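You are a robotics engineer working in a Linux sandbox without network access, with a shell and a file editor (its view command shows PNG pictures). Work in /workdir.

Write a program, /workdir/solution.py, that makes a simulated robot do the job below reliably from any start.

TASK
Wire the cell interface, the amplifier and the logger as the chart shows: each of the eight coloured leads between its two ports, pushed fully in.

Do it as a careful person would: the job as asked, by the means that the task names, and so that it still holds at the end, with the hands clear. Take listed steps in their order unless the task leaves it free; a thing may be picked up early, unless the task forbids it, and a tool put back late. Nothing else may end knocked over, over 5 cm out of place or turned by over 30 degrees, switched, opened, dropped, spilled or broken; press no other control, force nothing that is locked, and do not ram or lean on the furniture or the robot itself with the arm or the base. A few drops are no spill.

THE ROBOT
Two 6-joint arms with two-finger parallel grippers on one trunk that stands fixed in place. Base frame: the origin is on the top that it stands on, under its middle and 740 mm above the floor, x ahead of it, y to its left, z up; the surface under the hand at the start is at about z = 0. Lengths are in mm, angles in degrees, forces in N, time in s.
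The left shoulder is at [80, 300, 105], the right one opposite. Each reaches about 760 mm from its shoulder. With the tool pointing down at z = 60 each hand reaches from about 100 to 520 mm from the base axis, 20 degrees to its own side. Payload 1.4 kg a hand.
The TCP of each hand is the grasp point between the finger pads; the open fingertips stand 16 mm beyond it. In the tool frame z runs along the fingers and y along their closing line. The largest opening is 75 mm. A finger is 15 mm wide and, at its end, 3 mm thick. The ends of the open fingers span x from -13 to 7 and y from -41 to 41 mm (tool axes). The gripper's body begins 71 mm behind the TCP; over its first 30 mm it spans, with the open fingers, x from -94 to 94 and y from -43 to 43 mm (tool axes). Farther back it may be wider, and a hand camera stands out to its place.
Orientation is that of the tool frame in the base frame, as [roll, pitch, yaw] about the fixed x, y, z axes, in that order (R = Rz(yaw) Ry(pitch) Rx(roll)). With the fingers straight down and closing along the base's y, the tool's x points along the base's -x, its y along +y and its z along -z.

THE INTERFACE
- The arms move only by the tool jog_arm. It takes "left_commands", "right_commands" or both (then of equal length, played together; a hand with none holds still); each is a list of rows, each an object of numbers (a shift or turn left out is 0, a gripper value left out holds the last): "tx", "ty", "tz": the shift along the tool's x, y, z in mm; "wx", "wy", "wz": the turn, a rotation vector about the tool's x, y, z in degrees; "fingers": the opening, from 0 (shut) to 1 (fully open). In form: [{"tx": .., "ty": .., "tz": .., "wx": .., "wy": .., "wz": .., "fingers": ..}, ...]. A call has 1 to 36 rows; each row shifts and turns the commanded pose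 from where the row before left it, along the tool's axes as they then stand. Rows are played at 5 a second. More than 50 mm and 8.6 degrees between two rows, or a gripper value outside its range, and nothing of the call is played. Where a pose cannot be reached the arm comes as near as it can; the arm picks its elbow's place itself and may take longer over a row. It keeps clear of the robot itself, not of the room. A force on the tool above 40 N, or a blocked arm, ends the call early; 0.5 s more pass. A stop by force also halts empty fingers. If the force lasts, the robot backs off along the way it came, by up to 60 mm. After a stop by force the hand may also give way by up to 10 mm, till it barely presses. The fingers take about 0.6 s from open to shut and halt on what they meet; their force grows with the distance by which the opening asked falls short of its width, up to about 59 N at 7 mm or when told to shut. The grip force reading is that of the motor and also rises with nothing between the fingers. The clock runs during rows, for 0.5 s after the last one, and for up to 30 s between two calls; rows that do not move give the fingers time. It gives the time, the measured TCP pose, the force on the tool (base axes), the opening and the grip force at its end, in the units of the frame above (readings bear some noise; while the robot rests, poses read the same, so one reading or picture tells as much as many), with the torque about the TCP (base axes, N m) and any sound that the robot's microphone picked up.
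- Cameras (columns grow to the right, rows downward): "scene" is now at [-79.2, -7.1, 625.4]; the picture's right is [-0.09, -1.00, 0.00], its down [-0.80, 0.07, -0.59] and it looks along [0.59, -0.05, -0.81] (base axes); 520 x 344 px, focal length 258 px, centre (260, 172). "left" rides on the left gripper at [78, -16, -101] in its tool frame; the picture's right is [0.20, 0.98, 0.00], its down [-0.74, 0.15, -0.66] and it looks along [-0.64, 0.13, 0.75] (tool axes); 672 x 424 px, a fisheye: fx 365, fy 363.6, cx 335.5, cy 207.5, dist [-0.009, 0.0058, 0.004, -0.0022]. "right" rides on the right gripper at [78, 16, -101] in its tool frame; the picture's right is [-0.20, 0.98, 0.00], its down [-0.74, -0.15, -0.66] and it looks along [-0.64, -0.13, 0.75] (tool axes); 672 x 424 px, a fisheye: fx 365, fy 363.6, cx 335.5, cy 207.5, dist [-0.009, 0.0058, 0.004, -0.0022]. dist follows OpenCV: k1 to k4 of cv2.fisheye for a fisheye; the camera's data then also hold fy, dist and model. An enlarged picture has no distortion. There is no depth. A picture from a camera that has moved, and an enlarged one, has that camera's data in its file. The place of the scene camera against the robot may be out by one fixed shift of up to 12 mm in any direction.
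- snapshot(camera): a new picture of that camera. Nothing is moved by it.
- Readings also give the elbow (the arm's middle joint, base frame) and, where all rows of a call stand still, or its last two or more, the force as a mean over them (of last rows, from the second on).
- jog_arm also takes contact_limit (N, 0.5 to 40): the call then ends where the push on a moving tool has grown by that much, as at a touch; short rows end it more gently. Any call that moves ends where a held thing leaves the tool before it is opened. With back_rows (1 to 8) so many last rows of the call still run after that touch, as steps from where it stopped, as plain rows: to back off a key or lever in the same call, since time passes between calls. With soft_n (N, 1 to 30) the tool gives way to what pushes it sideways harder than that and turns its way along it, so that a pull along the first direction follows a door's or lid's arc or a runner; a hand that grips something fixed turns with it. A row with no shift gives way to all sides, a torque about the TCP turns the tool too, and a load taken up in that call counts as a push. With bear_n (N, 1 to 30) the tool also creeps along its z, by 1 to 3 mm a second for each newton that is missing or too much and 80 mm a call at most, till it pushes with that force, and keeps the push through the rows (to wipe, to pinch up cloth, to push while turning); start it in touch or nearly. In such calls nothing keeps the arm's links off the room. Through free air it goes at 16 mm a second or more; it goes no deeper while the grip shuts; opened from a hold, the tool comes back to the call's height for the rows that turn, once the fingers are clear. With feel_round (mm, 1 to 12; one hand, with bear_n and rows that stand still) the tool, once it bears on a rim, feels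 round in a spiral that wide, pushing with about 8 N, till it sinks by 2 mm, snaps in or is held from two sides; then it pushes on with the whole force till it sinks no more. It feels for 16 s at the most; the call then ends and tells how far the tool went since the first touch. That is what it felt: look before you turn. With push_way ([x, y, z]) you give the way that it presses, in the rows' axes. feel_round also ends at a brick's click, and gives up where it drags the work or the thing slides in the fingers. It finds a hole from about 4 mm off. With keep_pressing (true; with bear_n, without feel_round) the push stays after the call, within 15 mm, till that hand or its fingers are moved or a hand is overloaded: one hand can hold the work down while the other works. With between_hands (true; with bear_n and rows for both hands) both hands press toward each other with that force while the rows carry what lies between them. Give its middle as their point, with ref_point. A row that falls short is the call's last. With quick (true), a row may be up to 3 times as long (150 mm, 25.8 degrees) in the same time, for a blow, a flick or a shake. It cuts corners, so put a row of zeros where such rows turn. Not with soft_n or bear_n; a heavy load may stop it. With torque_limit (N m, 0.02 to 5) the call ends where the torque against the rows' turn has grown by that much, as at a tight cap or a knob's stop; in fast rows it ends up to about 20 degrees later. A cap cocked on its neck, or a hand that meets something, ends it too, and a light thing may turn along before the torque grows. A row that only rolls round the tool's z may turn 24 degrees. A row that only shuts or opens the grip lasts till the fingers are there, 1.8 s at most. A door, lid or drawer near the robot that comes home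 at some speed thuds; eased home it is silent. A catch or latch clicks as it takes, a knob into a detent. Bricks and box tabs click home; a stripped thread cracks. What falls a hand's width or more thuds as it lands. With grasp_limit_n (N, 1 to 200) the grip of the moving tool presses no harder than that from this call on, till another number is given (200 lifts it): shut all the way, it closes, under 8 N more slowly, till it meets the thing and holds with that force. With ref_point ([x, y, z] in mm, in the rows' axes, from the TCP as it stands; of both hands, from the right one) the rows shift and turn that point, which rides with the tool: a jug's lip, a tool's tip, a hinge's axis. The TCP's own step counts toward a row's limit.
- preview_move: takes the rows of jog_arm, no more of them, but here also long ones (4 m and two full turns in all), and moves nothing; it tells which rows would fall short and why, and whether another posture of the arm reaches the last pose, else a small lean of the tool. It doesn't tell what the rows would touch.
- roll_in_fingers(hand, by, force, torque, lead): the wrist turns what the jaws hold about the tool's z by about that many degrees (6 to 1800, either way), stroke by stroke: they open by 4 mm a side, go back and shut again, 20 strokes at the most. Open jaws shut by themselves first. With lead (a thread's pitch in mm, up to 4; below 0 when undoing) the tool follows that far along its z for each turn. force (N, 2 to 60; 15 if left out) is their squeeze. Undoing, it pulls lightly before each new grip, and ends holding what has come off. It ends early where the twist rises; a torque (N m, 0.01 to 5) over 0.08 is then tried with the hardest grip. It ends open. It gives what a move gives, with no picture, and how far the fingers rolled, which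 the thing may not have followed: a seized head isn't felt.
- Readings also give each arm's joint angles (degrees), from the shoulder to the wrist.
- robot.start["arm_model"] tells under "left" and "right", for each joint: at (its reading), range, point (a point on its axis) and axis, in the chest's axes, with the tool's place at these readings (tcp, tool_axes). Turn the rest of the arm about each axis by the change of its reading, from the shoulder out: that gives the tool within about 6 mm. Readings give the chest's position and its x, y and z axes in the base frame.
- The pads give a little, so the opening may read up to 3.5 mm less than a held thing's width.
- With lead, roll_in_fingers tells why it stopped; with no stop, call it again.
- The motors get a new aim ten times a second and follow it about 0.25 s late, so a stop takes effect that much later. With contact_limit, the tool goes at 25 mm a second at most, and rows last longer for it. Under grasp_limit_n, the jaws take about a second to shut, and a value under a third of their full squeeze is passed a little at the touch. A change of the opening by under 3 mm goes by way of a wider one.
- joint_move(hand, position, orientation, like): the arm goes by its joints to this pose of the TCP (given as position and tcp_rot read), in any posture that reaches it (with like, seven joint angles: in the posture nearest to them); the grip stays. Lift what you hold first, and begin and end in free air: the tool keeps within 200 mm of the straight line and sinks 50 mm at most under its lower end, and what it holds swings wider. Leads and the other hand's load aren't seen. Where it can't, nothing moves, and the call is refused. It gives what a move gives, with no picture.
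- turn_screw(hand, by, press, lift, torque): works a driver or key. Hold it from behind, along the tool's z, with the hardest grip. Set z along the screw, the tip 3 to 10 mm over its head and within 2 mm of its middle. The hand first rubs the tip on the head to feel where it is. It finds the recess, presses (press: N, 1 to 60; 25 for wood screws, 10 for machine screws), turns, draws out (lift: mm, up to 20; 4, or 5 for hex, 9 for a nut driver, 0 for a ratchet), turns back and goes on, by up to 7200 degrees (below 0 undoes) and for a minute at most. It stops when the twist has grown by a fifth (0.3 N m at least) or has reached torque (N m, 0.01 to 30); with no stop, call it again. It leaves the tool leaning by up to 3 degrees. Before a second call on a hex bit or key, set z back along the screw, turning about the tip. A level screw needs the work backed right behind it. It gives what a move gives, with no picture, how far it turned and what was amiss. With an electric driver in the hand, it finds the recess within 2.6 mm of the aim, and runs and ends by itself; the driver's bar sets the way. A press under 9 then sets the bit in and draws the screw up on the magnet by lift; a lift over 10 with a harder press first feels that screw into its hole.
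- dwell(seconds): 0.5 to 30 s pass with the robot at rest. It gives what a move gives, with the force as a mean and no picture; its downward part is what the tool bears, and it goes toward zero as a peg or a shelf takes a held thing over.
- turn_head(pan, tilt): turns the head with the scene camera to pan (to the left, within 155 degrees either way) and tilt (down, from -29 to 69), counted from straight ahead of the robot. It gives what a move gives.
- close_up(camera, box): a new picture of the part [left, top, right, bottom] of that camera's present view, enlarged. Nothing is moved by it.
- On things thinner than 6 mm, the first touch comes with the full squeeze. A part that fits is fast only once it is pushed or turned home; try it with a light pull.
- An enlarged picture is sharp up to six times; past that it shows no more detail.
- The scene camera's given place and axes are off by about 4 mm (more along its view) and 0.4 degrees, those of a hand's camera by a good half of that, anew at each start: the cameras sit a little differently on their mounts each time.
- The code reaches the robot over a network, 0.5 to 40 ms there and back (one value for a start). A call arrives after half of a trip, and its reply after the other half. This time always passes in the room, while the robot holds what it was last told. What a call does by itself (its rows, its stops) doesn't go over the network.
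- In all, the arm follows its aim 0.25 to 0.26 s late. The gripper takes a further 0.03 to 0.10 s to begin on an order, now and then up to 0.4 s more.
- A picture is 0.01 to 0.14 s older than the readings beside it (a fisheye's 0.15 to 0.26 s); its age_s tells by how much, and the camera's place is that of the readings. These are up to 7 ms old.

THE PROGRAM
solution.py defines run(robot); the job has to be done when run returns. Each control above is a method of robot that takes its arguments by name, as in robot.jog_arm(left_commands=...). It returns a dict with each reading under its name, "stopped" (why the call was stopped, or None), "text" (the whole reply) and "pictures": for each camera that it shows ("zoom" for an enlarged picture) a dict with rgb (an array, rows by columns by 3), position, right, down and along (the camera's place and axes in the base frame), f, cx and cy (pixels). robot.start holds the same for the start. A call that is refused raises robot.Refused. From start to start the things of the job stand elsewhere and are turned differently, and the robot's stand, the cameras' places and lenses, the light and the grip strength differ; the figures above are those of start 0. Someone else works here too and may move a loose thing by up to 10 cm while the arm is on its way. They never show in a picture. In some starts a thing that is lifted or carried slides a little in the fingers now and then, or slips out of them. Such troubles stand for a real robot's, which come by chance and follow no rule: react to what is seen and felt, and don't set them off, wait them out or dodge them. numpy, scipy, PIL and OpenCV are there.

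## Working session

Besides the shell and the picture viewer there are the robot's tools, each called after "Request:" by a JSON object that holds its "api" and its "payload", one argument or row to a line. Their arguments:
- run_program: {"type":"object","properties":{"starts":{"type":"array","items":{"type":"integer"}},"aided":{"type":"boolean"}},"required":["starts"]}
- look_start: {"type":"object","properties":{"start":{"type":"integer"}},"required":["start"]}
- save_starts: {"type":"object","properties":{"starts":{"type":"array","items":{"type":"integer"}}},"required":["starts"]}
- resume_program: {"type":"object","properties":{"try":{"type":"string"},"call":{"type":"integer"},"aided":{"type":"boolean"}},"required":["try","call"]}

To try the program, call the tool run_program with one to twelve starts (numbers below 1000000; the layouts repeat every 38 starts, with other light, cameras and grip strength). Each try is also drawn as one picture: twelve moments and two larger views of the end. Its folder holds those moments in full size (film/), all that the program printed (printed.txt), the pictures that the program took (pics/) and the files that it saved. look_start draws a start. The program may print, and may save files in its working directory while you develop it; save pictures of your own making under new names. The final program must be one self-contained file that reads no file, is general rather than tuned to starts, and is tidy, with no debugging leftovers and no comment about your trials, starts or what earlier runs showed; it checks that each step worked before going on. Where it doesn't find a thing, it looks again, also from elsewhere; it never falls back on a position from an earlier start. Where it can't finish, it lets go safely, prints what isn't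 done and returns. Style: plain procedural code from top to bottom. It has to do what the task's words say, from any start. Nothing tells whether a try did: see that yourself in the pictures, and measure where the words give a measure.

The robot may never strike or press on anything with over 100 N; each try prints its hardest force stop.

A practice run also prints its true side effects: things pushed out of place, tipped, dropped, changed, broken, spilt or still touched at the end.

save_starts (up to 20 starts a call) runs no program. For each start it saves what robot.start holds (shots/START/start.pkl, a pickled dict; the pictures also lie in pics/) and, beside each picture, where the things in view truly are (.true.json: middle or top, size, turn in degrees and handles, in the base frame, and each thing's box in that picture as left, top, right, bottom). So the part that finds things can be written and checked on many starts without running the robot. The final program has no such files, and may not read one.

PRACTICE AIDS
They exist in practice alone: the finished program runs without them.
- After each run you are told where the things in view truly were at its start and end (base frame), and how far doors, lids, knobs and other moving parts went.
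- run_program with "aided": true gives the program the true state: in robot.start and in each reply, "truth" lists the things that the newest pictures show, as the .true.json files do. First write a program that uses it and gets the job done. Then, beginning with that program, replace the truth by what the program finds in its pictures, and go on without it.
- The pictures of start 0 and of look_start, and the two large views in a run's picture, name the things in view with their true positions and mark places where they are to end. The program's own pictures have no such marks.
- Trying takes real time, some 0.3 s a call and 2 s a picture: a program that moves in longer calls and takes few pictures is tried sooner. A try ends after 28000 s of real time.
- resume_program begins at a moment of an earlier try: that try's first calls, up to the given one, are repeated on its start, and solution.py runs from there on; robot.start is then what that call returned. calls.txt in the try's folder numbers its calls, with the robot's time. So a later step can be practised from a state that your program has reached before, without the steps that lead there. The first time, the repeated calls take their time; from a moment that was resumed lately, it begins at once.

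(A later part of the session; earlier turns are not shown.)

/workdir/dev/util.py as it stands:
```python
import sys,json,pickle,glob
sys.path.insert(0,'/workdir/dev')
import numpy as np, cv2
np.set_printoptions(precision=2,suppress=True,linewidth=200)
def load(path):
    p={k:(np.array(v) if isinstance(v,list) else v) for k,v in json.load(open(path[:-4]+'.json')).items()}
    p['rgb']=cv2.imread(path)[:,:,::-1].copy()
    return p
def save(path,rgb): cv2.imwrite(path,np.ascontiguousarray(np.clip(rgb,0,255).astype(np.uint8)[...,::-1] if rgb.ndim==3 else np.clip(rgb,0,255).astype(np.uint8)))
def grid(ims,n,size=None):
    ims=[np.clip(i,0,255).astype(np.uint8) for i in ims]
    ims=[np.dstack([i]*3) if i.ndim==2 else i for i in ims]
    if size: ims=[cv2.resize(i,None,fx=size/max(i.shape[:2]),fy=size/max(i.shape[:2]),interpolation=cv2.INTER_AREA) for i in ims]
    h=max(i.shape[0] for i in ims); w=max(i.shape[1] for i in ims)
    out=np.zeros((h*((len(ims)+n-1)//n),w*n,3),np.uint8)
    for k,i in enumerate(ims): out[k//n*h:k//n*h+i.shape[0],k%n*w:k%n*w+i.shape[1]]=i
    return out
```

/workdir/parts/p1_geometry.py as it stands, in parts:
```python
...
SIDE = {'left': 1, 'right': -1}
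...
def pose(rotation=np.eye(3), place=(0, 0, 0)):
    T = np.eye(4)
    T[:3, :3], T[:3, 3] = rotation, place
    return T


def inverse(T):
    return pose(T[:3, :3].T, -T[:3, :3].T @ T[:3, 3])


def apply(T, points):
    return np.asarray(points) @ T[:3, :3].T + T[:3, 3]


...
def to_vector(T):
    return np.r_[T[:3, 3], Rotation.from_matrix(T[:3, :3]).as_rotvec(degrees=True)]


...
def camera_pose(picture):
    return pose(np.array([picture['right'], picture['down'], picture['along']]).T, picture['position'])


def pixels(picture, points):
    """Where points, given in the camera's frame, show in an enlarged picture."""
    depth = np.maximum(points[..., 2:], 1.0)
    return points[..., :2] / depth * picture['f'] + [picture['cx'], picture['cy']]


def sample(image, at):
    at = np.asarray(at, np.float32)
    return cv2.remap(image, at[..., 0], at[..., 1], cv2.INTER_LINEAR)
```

View /workdir/tmp/a.png

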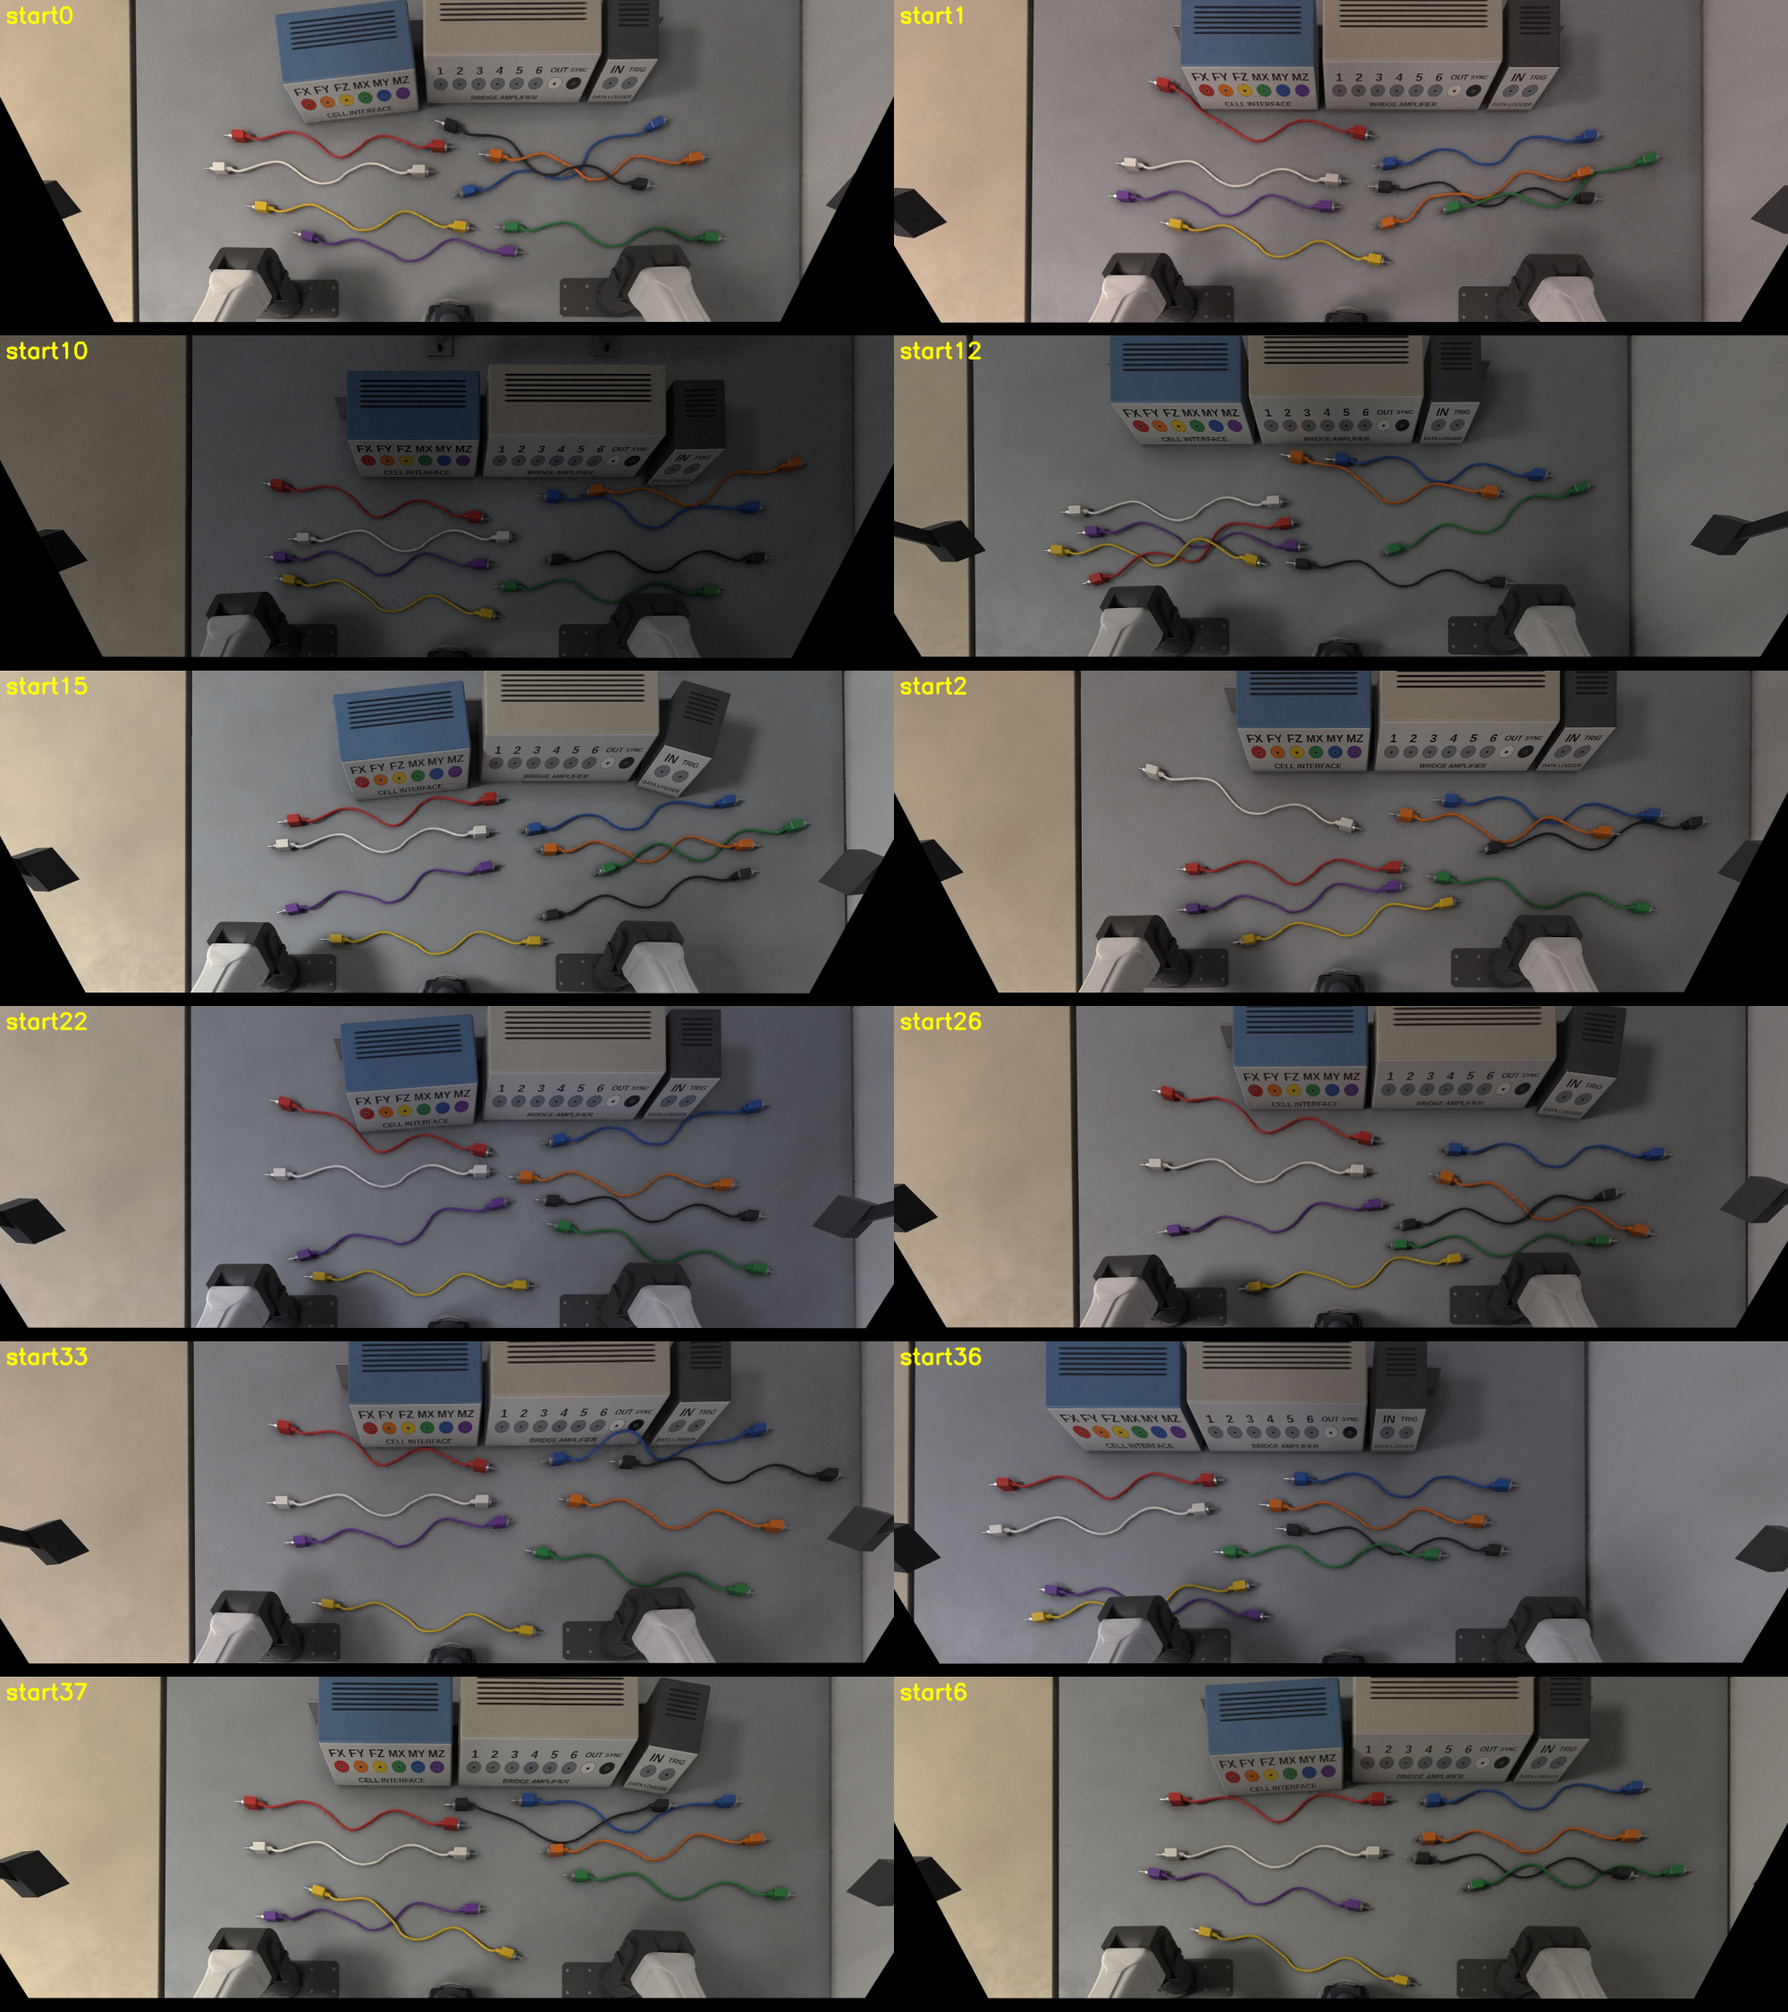

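```bash
cd /workdir && cat > dev/v.py <<'E'
from util import *
exec(open('/workdir/parts/p1_geometry.py').read())
ims=[];rows={}
for f in sorted(glob.glob('/workdir/runs/011_*/survey.pkl')):
    d=pickle.load(open(f,'rb')); m=d['m']
    ims+= [h['rgb'][250:500] for h in d['hands'].values()]
save('/workdir/tmp/a.png',grid(ims,6,330))
ims=[]
for n in (10,0,33,37):
    d=pickle.load(open(f'/workdir/runs/011_start{n}/survey.pkl','rb')); m=d['m']
    h,w=m['rgb'].shape[:2]
    im=m['rgb'][60:400,w//2-50:w//2+800].astype(float)
    ims.append(im*110/np.median(im))
save('/workdir/tmp/b.png',grid(ims,2))
E
python dev/v.py
```

```text
(no output)
```

View /workdir/tmp/a.png

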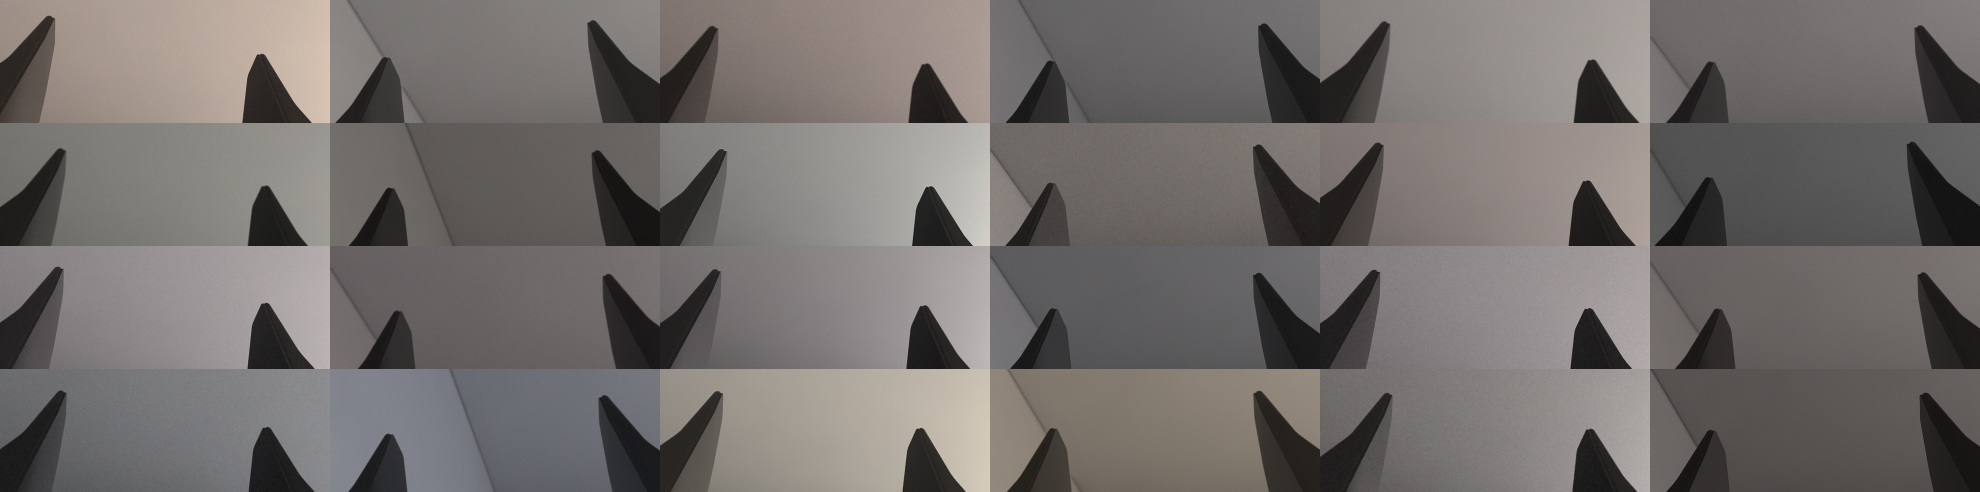

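View /workdir/tmp/b.png

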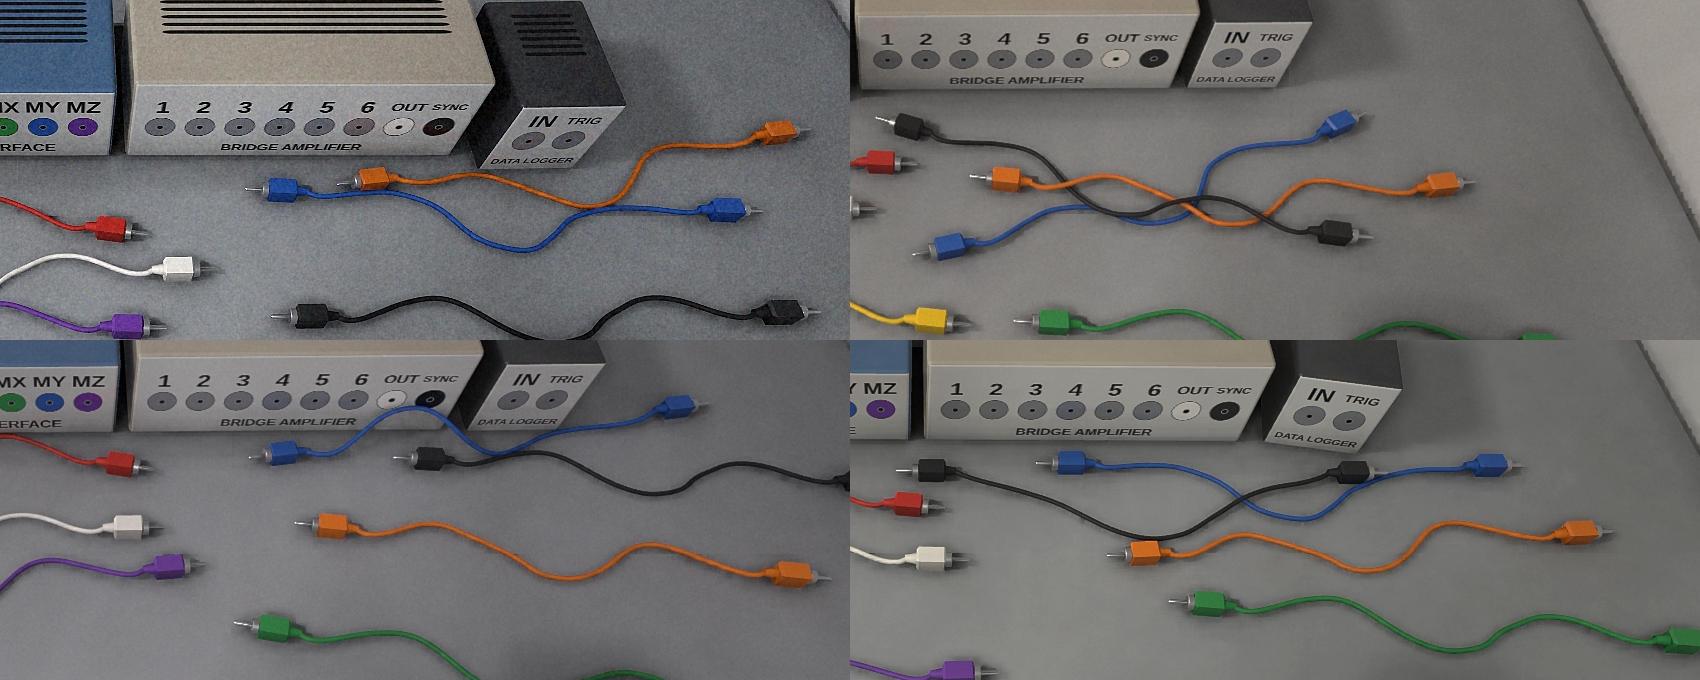

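```bash
cd /workdir && cat dev/fit0.py | tail -45 && cat > dev/v.py <<'E'
from util import *
exec(open('/workdir/parts/p1_geometry.py').read())
from scipy import ndimage
acc={}
for f in sorted(glob.glob('/workdir/runs/011_*/survey.pkl')):
    d=pickle.load(open(f,'rb')); m=d['m']
    x,y=np.meshgrid(np.arange(520,30,-1.),np.arange(700,-700,-1.),indexing='ij')
    im=sample(m['rgb'],pixels(m,apply(inverse(camera_pose(m)),np.dstack([x,y,0*x+7]))))
    bg=cv2.medianBlur(im,51)
    L=np.log(im+4.)-np.log(bg+4.)
    a=L[...,0]-L[...,1]; b=(L[...,0]+L[...,1])/2-L[...,2]
    a*=0.866
    sat=np.hypot(a,b); hue=np.degrees(np.arctan2(b,a)); lum=L.mean(2)
    mask=cv2.morphologyEx(((sat>0.3)|(abs(lum)>0.3)).astype(np.uint8),cv2.MORPH_OPEN,np.ones((11,11)))
    mask[(x>360)|(x<140)]=0
    lab,n=ndimage.label(cv2.erode(mask,np.ones((5,5))))
    out=[]
    for k in range(1,n+1):
        s=lab==k
        if 80<s.sum()<500: out.append((round(np.median(hue[s])),round(np.median(sat[s]),2),round(np.median(lum[s]),2)))
    print(f.split('/')[-2][4:],sorted([(int(a),float(b),float(c)) for a,b,c in out],key=lambda t:(t[1]<0.3,t[0])))
E
python dev/v.py
```

```text
        n=np.c_[t[:,1],-t[:,0]]
        s=np.arange(-rg-1,rg+1.01,0.5)
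        S=(uv[:,None]+s[None,:,None]*n[:,None]).astype(np.float32)
        v=cv2.remap(g,S[...,0],S[...,1],cv2.INTER_LINEAR,borderMode=cv2.BORDER_REPLICATE)
        d=np.linalg.norm(v[:,2:]-v[:,:-2],axis=2); s=s[1:-1]
        k=d[:,1:-1].argmax(1)+1; i=np.arange(len(k))
        a,b,c=d[i,k-1],d[i,k],d[i,k+1]
        off=s[k]+0.25*(a-c)/np.minimum(a-2*b+c,-1e-6)
        ok=(b>0.03)&(b>=a)&(b>=c)&(uv>3).all(1)&(uv<np.array(g.shape[1::-1])-3).all(1)
        target=((uv*n).sum(1)+off)[ok]; n=n[ok]; Q=P[ok]
        for it in range(4):
            f=lambda x:(pix(p,app(T@twist(x),Q))*n).sum(1)-target
            r=f(np.zeros(6)); J=np.array([(f(np.eye(6)[j]*1e-5)-r)/1e-5 for j in range(6)]).T
            w=1/(1+(r/max(0.3,rg/5))**2)**2
            H=J.T@(J*w[:,None])
            T=T@twist(-np.linalg.solve(H+np.diag([.01,.01,.01,10,10,10]),J.T@(w*r)))
    return T,(abs(r)<0.7).sum(),np.median(abs(r)),np.sqrt(np.diag(np.linalg.inv(H)))*0.5,r,ok
BOX={'if':(frame(rot('z',6.4),[382.15,231.4,39]),6),'amp':(frame(rot('z',0.2),[415.7,11,39]),8),'log':(frame(rot('z',0.5),[418.3,-274.8,39]),2)}
def rings(n,R,m=48):
    a=np.tile(np.arange(m)*2*np.pi/m,n); k=np.repeat(np.arange(n),m)
    return np.c_[0*a,R*np.cos(a)-32*k,R*np.sin(a)],np.c_[0*a,-np.sin(a),np.cos(a)]
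def coarse(p,T,n,R=12.0):
    res=0.5; y0,z0=50,45
    im=rectify(p,T,y0,-32*n-20,z0,-45,res)
    S=np.max([ringscore(im,r/res) for r in (R-1,R,R+1)],0)
    mx=cv2.dilate(S,np.ones((21,21)))
    v,u=np.nonzero((S==mx)&(S>0.45))
    c=np.c_[y0-u*res,z0-v*res]; sc=S[v,u]
    if len(c)==0: return None,0
    best=None
    for a in c:
        k=np.round(-a[0]/32)
        if k<0 or k>=n: continue
        d=a-[-32*k,0]
        kk=np.round(-(c[:,0]-d[0])/32); e=np.linalg.norm(c-d-np.c_[-32*kk,0*kk],axis=1)
        ok=(kk>=0)&(kk<n)&(e<3+2.5*abs(kk-k))
        s=sc[ok].sum()
        if best is None or s>best[0]: best=(s,kk[ok],c[ok])
    if best is None: return None,0
    _,kk,c=best
    uv=pix(p,app(T,np.c_[0*kk,c])); P=np.c_[0*kk,-32*kk,0*kk]
    C=inv(T)[:3,3]
    from scipy.optimize import least_squares
    x=least_squares(lambda x:np.r_[(pix(p,app(T@twist(x),P))-uv).ravel()/1.5,x[:3]/10,x[3:]/0.06],np.zeros(6)).x
    return T@twist(x),len(kk)
start0 [(-118, 0.82, -0.47), (-49, 0.52, -0.43), (-48, 0.62, -0.16), (35, 1.07, -0.39), (56, 0.76, -0.65), (67, 1.23, -0.24), (67, 0.89, -0.49), (83, 1.41, -0.08), (165, 0.58, -0.36), (166, 0.65, -0.4), (-115, 0.08, -0.71), (6, 0.03, -0.83), (62, 0.03, -0.61), (71, 0.09, 0.42), (71, 0.07, 0.47)]
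start1 [(-118, 0.8, -0.39), (-118, 0.8, -0.47), (-48, 0.59, -0.21), (35, 1.06, -0.62), (68, 1.31, -0.26), (69, 0.56, -0.57), (166, 0.62, -0.4), (172, 0.64, -0.24), (-20, 0.08, -0.71), (30, 0.04, -0.83), (67, 0.08, 0.42), (69, 0.07, 0.43)]
start10 [(-121, 1.01, -0.35), (-120, 0.95, -0.4), (-50, 0.6, -0.33), (-48, 0.69, -0.28), (35, 1.27, -0.55), (62, 1.09, -0.69), (82, 1.23, -0.18), (167, 0.7, -0.36), (168, 0.74, -0.49), (-112, 0.18, -0.75), (-35, 0.08, -0.94), (-30, 0.08, -1.02), (60, 0.09, -1.27), (69, 0.08, 0.5), (69, 0.09, 0.47)]
start12 [(-120, 0.88, -0.33), (-51, 0.55, -0.37), (-48, 0.6, -0.14), (32, 0.86, -0.62), (34, 0.9, -0.64), (35, 1.11, -0.4), (57, 0.99, -0.76), (69, 1.38, -0.27), (76, 0.98, -0.54), (84, 1.42, -0.1), (165, 0.66, -0.53), (166, 0.65, -0.41), (30, 0.03, -0.76), (30, 0.04, -0.83), (66, 0.08, 0.44), (67, 0.07, 0.42), (71, 0.18, -1.35)]
start15 [(-119, 0.87, -0.51), (-115, 0.71, -0.81), (-51, 0.51, -0.56), (-49, 0.62, -0.25), (64, 1.18, -0.08), (68, 1.32, -0.25), (166, 0.61, -0.4), (166, 0.58, -0.68), (-30, 0.02, -0.78), (11, 0.03, -0.91), (68, 0.08, 0.46), (72, 0.09, 0.46)]
start2 [(-120, 0.84, -0.64), (-50, 0.52, -0.41), (-49, 0.6, -0.11), (34, 1.02, -0.49), (36, 1.09, -0.44), (47, 0.86, -0.51), (69, 1.24, -0.2), (83, 1.46, -0.06), (166, 0.66, -0.43), (166, 0.64, -0.4), (-27, 0.03, -0.63), (2, 0.04, -0.84), (63, 0.07, 0.47)]
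start22 [(-118, 0.84, -0.55), (-50, 0.51, -0.61), (-49, 0.62, -0.24), (34, 1.16, -0.43), (167, 0.67, -0.43), (-104, 0.22, -1.85), (-48, 0.03, -0.89), (-27, 0.03, -0.85), (67, 0.09, 0.42), (72, 0.07, 0.54)]
start26 [(-50, 0.53, -0.5), (-49, 0.64, -0.26), (34, 1.09, -0.83), (58, 0.49, -0.94), (84, 1.51, -0.12), (166, 0.61, -0.34), (167, 0.68, -0.35), (-68, 0.03, -0.75), (11, 0.04, -0.94), (30, 0.04, -0.82), (67, 0.08, 0.42), (68, 0.07, 0.46)]
start33 [(-50, 0.58, -0.37), (-48, 0.61, -0.2), (69, 1.29, -0.28), (166, 0.62, -0.37), (167, 0.65, -0.44), (-13, 0.04, -1.1), (66, 0.07, 0.42), (70, 0.07, 0.47)]
start36 [(-50, 0.49, -0.4), (34, 1.09, -0.41), (69, 1.28, -0.2), (82, 1.23, -0.01), (168, 0.61, -0.26), (-52, 0.03, -0.81), (68, 0.08, 0.41), (71, 0.07, 0.45)]
start37 [(-49, 0.52, -0.32), (-48, 0.61, -0.24), (35, 1.08, -0.36), (80, 0.79, -0.6), (82, 1.26, -0.1), (131, 0.33, -0.57), (165, 0.66, -0.46), (166, 0.61, -0.39), (-106, 0.09, -1.15), (68, 0.07, 0.47), (72, 0.09, 0.43)]
start6 [(-50, 0.52, -0.41), (-48, 0.63, -0.26), (82, 1.15, -0.08), (164, 0.56, -0.59), (164, 0.64, -0.59), (165, 0.59, -0.4), (-105, 0.17, -1.94), (23, 0.04, -0.91), (66, 0.08, 0.45), (67, 0.08, 0.44), (72, 0.08, -0.83)]
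```

```bash
cd /workdir && sed -i 's/L=np.log(im+4.)-np.log(bg+4.)/L=(im+1.)\/(bg+1.)/; s/sat=np.hypot(a,b); hue/sat=np.hypot(a,b)\/L.max(2); hue/; s/lum=L.mean(2)/lum=np.log(L.max(2))/; s/t\[1\]<0.3/t[1]<0.25/' dev/v.py && python dev/v.py | cut -c1-330 | head -6
cat > dev/v2.py <<'E'
from util import *
exec(open('/workdir/parts/p1_geometry.py').read())
from scipy import ndimage
out={h:[] for h in SIDE}
for f in sorted(glob.glob('/workdir/runs/011_*/survey.pkl')):
    d=pickle.load(open(f,'rb')); s=d['s']
    for h,p in d['hands'].items():
        T=pose(Rotation.from_euler('xyz',s[h+'_tcp_rot'],degrees=True).as_matrix(),s[h+'_position'])
        M=inverse(T)@camera_pose(p)
        g=cv2.GaussianBlur(p['rgb'].mean(2),(0,0),1)
        tips=np.array([[7,39,16],[7,-39,16.]])
        uv=pixels(p,apply(inverse(M),tips)); found=[]
        for u,v in uv.astype(int):
            w=g[v-60:v+60,u-60:u+60]
            light=np.median(w[:10]); dark=np.percentile(w,2)
            m=w<(light+dark)/2
            top=np.argmax(m.sum(1)>=4)
            found.append((u-60+np.nonzero(m[top:top+4])[1].mean(),v-60+top))
        rays=np.c_[(np.array(found)-[p['cx'],p['cy']])/p['f'],[1,1]]@M[:3,:3].T
        A=np.concatenate([np.eye(3)-np.outer(r,r)/(r@r) for r in rays]); b=np.concatenate([(np.eye(3)-np.outer(r,r)/(r@r))@t for r,t in zip(rays,tips)])
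        c,res,*_=np.linalg.lstsq(A,b)
        out[h].append(np.r_[c-M[:3,3],np.sqrt(res),s[h+'_gripper_width'],p['f'],to_vector(M)])
for h in SIDE: print(np.array(out[h])); print(np.mean(out[h],0),np.std(out[h],0))
print(p['right'],p['position'])
E
python dev/v2.py
```

```text
start0 [(-111, 0.55, 0.02), (-54, 0.4, -0.16), (-53, 0.45, 0.15), (33, 0.65, 0.05), (33, 0.67, 0.35), (56, 0.67, 0.47), (57, 0.68, 0.43), (76, 0.67, 0.36), (78, 0.72, 0.5), (161, 0.45, 0.04), (162, 0.49, 0.02), (8, 0.03, -0.86), (61, 0.03, 0.4), (62, 0.04, -0.63), (66, 0.15, -1.21), (70, 0.08, 0.47), (71, 0.07, 0.51)]
start1 [(-111, 0.55, 0.13), (-110, 0.54, 0.0), (-54, 0.41, -0.04), (-53, 0.44, 0.1), (33, 0.68, 0.06), (56, 0.66, 0.49), (57, 0.69, 0.47), (77, 0.67, 0.35), (89, 0.45, -0.4), (162, 0.47, 0.02), (167, 0.47, 0.17), (-16, 0.08, -0.72), (30, 0.05, -0.85), (67, 0.08, 0.47), (69, 0.07, 0.48)]
start10 [(-112, 0.64, 0.27), (-111, 0.63, 0.18), (-55, 0.45, 0.01), (-54, 0.5, 0.09), (33, 0.76, 0.34), (52, 0.7, -0.03), (76, 0.69, 0.41), (162, 0.54, 0.1), (163, 0.55, 0.0), (-102, 0.2, -0.79), (-46, 0.1, -1.0), (-37, 0.09, -1.1), (56, 0.11, -1.41), (68, 0.08, 0.57), (68, 0.09, 0.53), (80, 0.04, 0.45)]
start12 [(-111, 0.58, 0.18), (-56, 0.42, -0.06), (-53, 0.45, 0.17), (33, 0.69, 0.37), (33, 0.61, 0.0), (50, 0.63, -0.39), (57, 0.71, 0.48), (78, 0.73, 0.48), (79, 0.61, -0.56), (161, 0.5, -0.18), (162, 0.49, 0.03), (30, 0.04, -0.79), (30, 0.04, -0.88), (65, 0.07, 0.49), (66, 0.07, 0.47), (69, 0.18, -1.32)]
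start15 [(-111, 0.57, 0.02), (-109, 0.53, -0.41), (-55, 0.39, -0.3), (-54, 0.45, 0.05), (32, 0.66, -0.13), (53, 0.66, 0.6), (56, 0.69, 0.43), (162, 0.47, 0.02), (162, 0.46, -0.27), (163, 0.53, -0.24), (-32, 0.02, -0.81), (6, 0.03, -0.94), (67, 0.08, 0.51), (71, 0.09, 0.52)]
start2 [(-112, 0.57, -0.18), (-54, 0.44, 0.19), (-54, 0.4, -0.14), (33, 0.68, 0.31), (33, 0.65, 0.19), (44, 0.57, -0.08), (58, 0.68, 0.47), (78, 0.73, 0.54), (162, 0.5, 0.01), (162, 0.49, 0.03), (-114, 0.08, -0.86), (-25, 0.03, -0.65), (6, 0.04, -0.87), (62, 0.07, 0.52)]
[[  -1.45    3.59    1.23    0.13   74.9   751.     78.14  -15.78 -100.53  -34.47  -27.95   74.7 ]
 [  -0.41    2.43    4.23    0.01   74.9   751.     78.59  -16.41  -99.97  -34.38  -27.95   74.63]
 [  -0.26   -0.28    0.71    0.48   75.1   751.     79.03  -17.16  -99.96  -34.66  -28.11   74.73]
 [   2.32    0.32   -0.09    0.25   75.    751.     78.25  -15.77 -100.62  -34.23  -28.01   74.67]
 [   1.25   -0.54    1.91    0.04   75.    751.     78.31  -16.06 -100.25  -34.46  -27.99   74.66]
 [  -0.7     1.03    1.37    0.18   75.    751.     78.42  -15.99 -100.99  -34.38  -27.95   74.74]
 [  -0.23    1.66   -0.2     0.16   75.    751.     78.62  -16.33 -100.56  -34.3   -27.94   74.71]
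 [   0.51    2.13    1.67    0.28   75.    751.     78.77  -16.14 -101.09  -34.38  -28.09   74.67]
 [  -1.25    1.24    4.85    0.13   74.9   751.     78.59  -15.91 -100.46  -34.44  -27.96   74.68]
 [   0.78    1.22   -1.11    0.09   75.    751.     78.23  -16.69 -100.18  -34.24  -27.96   74.76]
 [   2.34    2.15   -2.43    0.41   75.    751.     78.57  -16.34 -100.28  -34.41  -27.97   74.73]
 [   1.72   -1.21   -1.72    0.01   75.1   751.     78.53  -16.66 -100.3   -34.44  -27.93   74.73]]
[   0.39    1.14    0.87    0.18   74.99  751.     78.5   -16.27 -100.43  -34.4   -27.98   74.7 ] [1.26 1.32 2.1  0.14 0.06 0.   0.24 0.4  0.34 0.11 0.06 0.04]
[[  -0.85    2.46    0.57    0.22   74.9   751.     78.45   15.81 -101.    -29.6   -36.18   96.86]
 [  -0.95   -1.2     4.45    0.04   74.9   751.     78.16   16.42 -101.11  -29.51  -36.18   96.76]
 [   0.12   -0.07    2.34    0.16   75.1   751.     78.64   16.46 -100.5   -29.53  -36.26   96.81]
 [   1.89    1.94    1.81    0.22   75.    751.     77.98   15.37 -100.46  -29.51  -36.24   96.83]
 [   0.31    0.7     1.23    0.41   75.    751.     78.16   15.81 -100.92  -29.55  -36.25   96.77]
 [  -0.16    2.42   -3.01    0.36   75.    751.     78.57   15.73 -100.24  -29.52  -36.18   96.9 ]
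 [   1.56   -3.      2.95    0.04   75.    751.     77.96   16.77 -100.35  -29.42  -36.13   96.87]
 [   2.42    0.9     0.1     0.14   75.    751.     78.21   15.91 -100.28  -29.49  -36.39   96.76]
 [   2.57   -1.3     1.02    0.09   74.9   751.     78.35   16.16 -101.41  -29.53  -36.24   96.79]
 [  -1.31   -0.91    6.22    0.11   75.    751.     78.33   16.85 -100.78  -29.34  -36.25   96.86]
 [   1.11   -0.09    0.39    0.2    75.    751.     78.24   16.4  -101.12  -29.57  -36.34   96.81]
 [  -1.15   -1.43    4.74    0.19   75.1   751.     78.14   16.29 -100.69  -29.59  -36.22   96.85]]
[   0.46    0.04    1.9     0.18   74.99  751.     78.27   16.17 -100.74  -29.51  -36.24   96.82] [1.35 1.63 2.37 0.11 0.06 0.   0.2  0.43 0.36 0.07 0.07 0.04]
[-0.02  0.98  0.2 ] [  48.2 -283.6  404.1]
```

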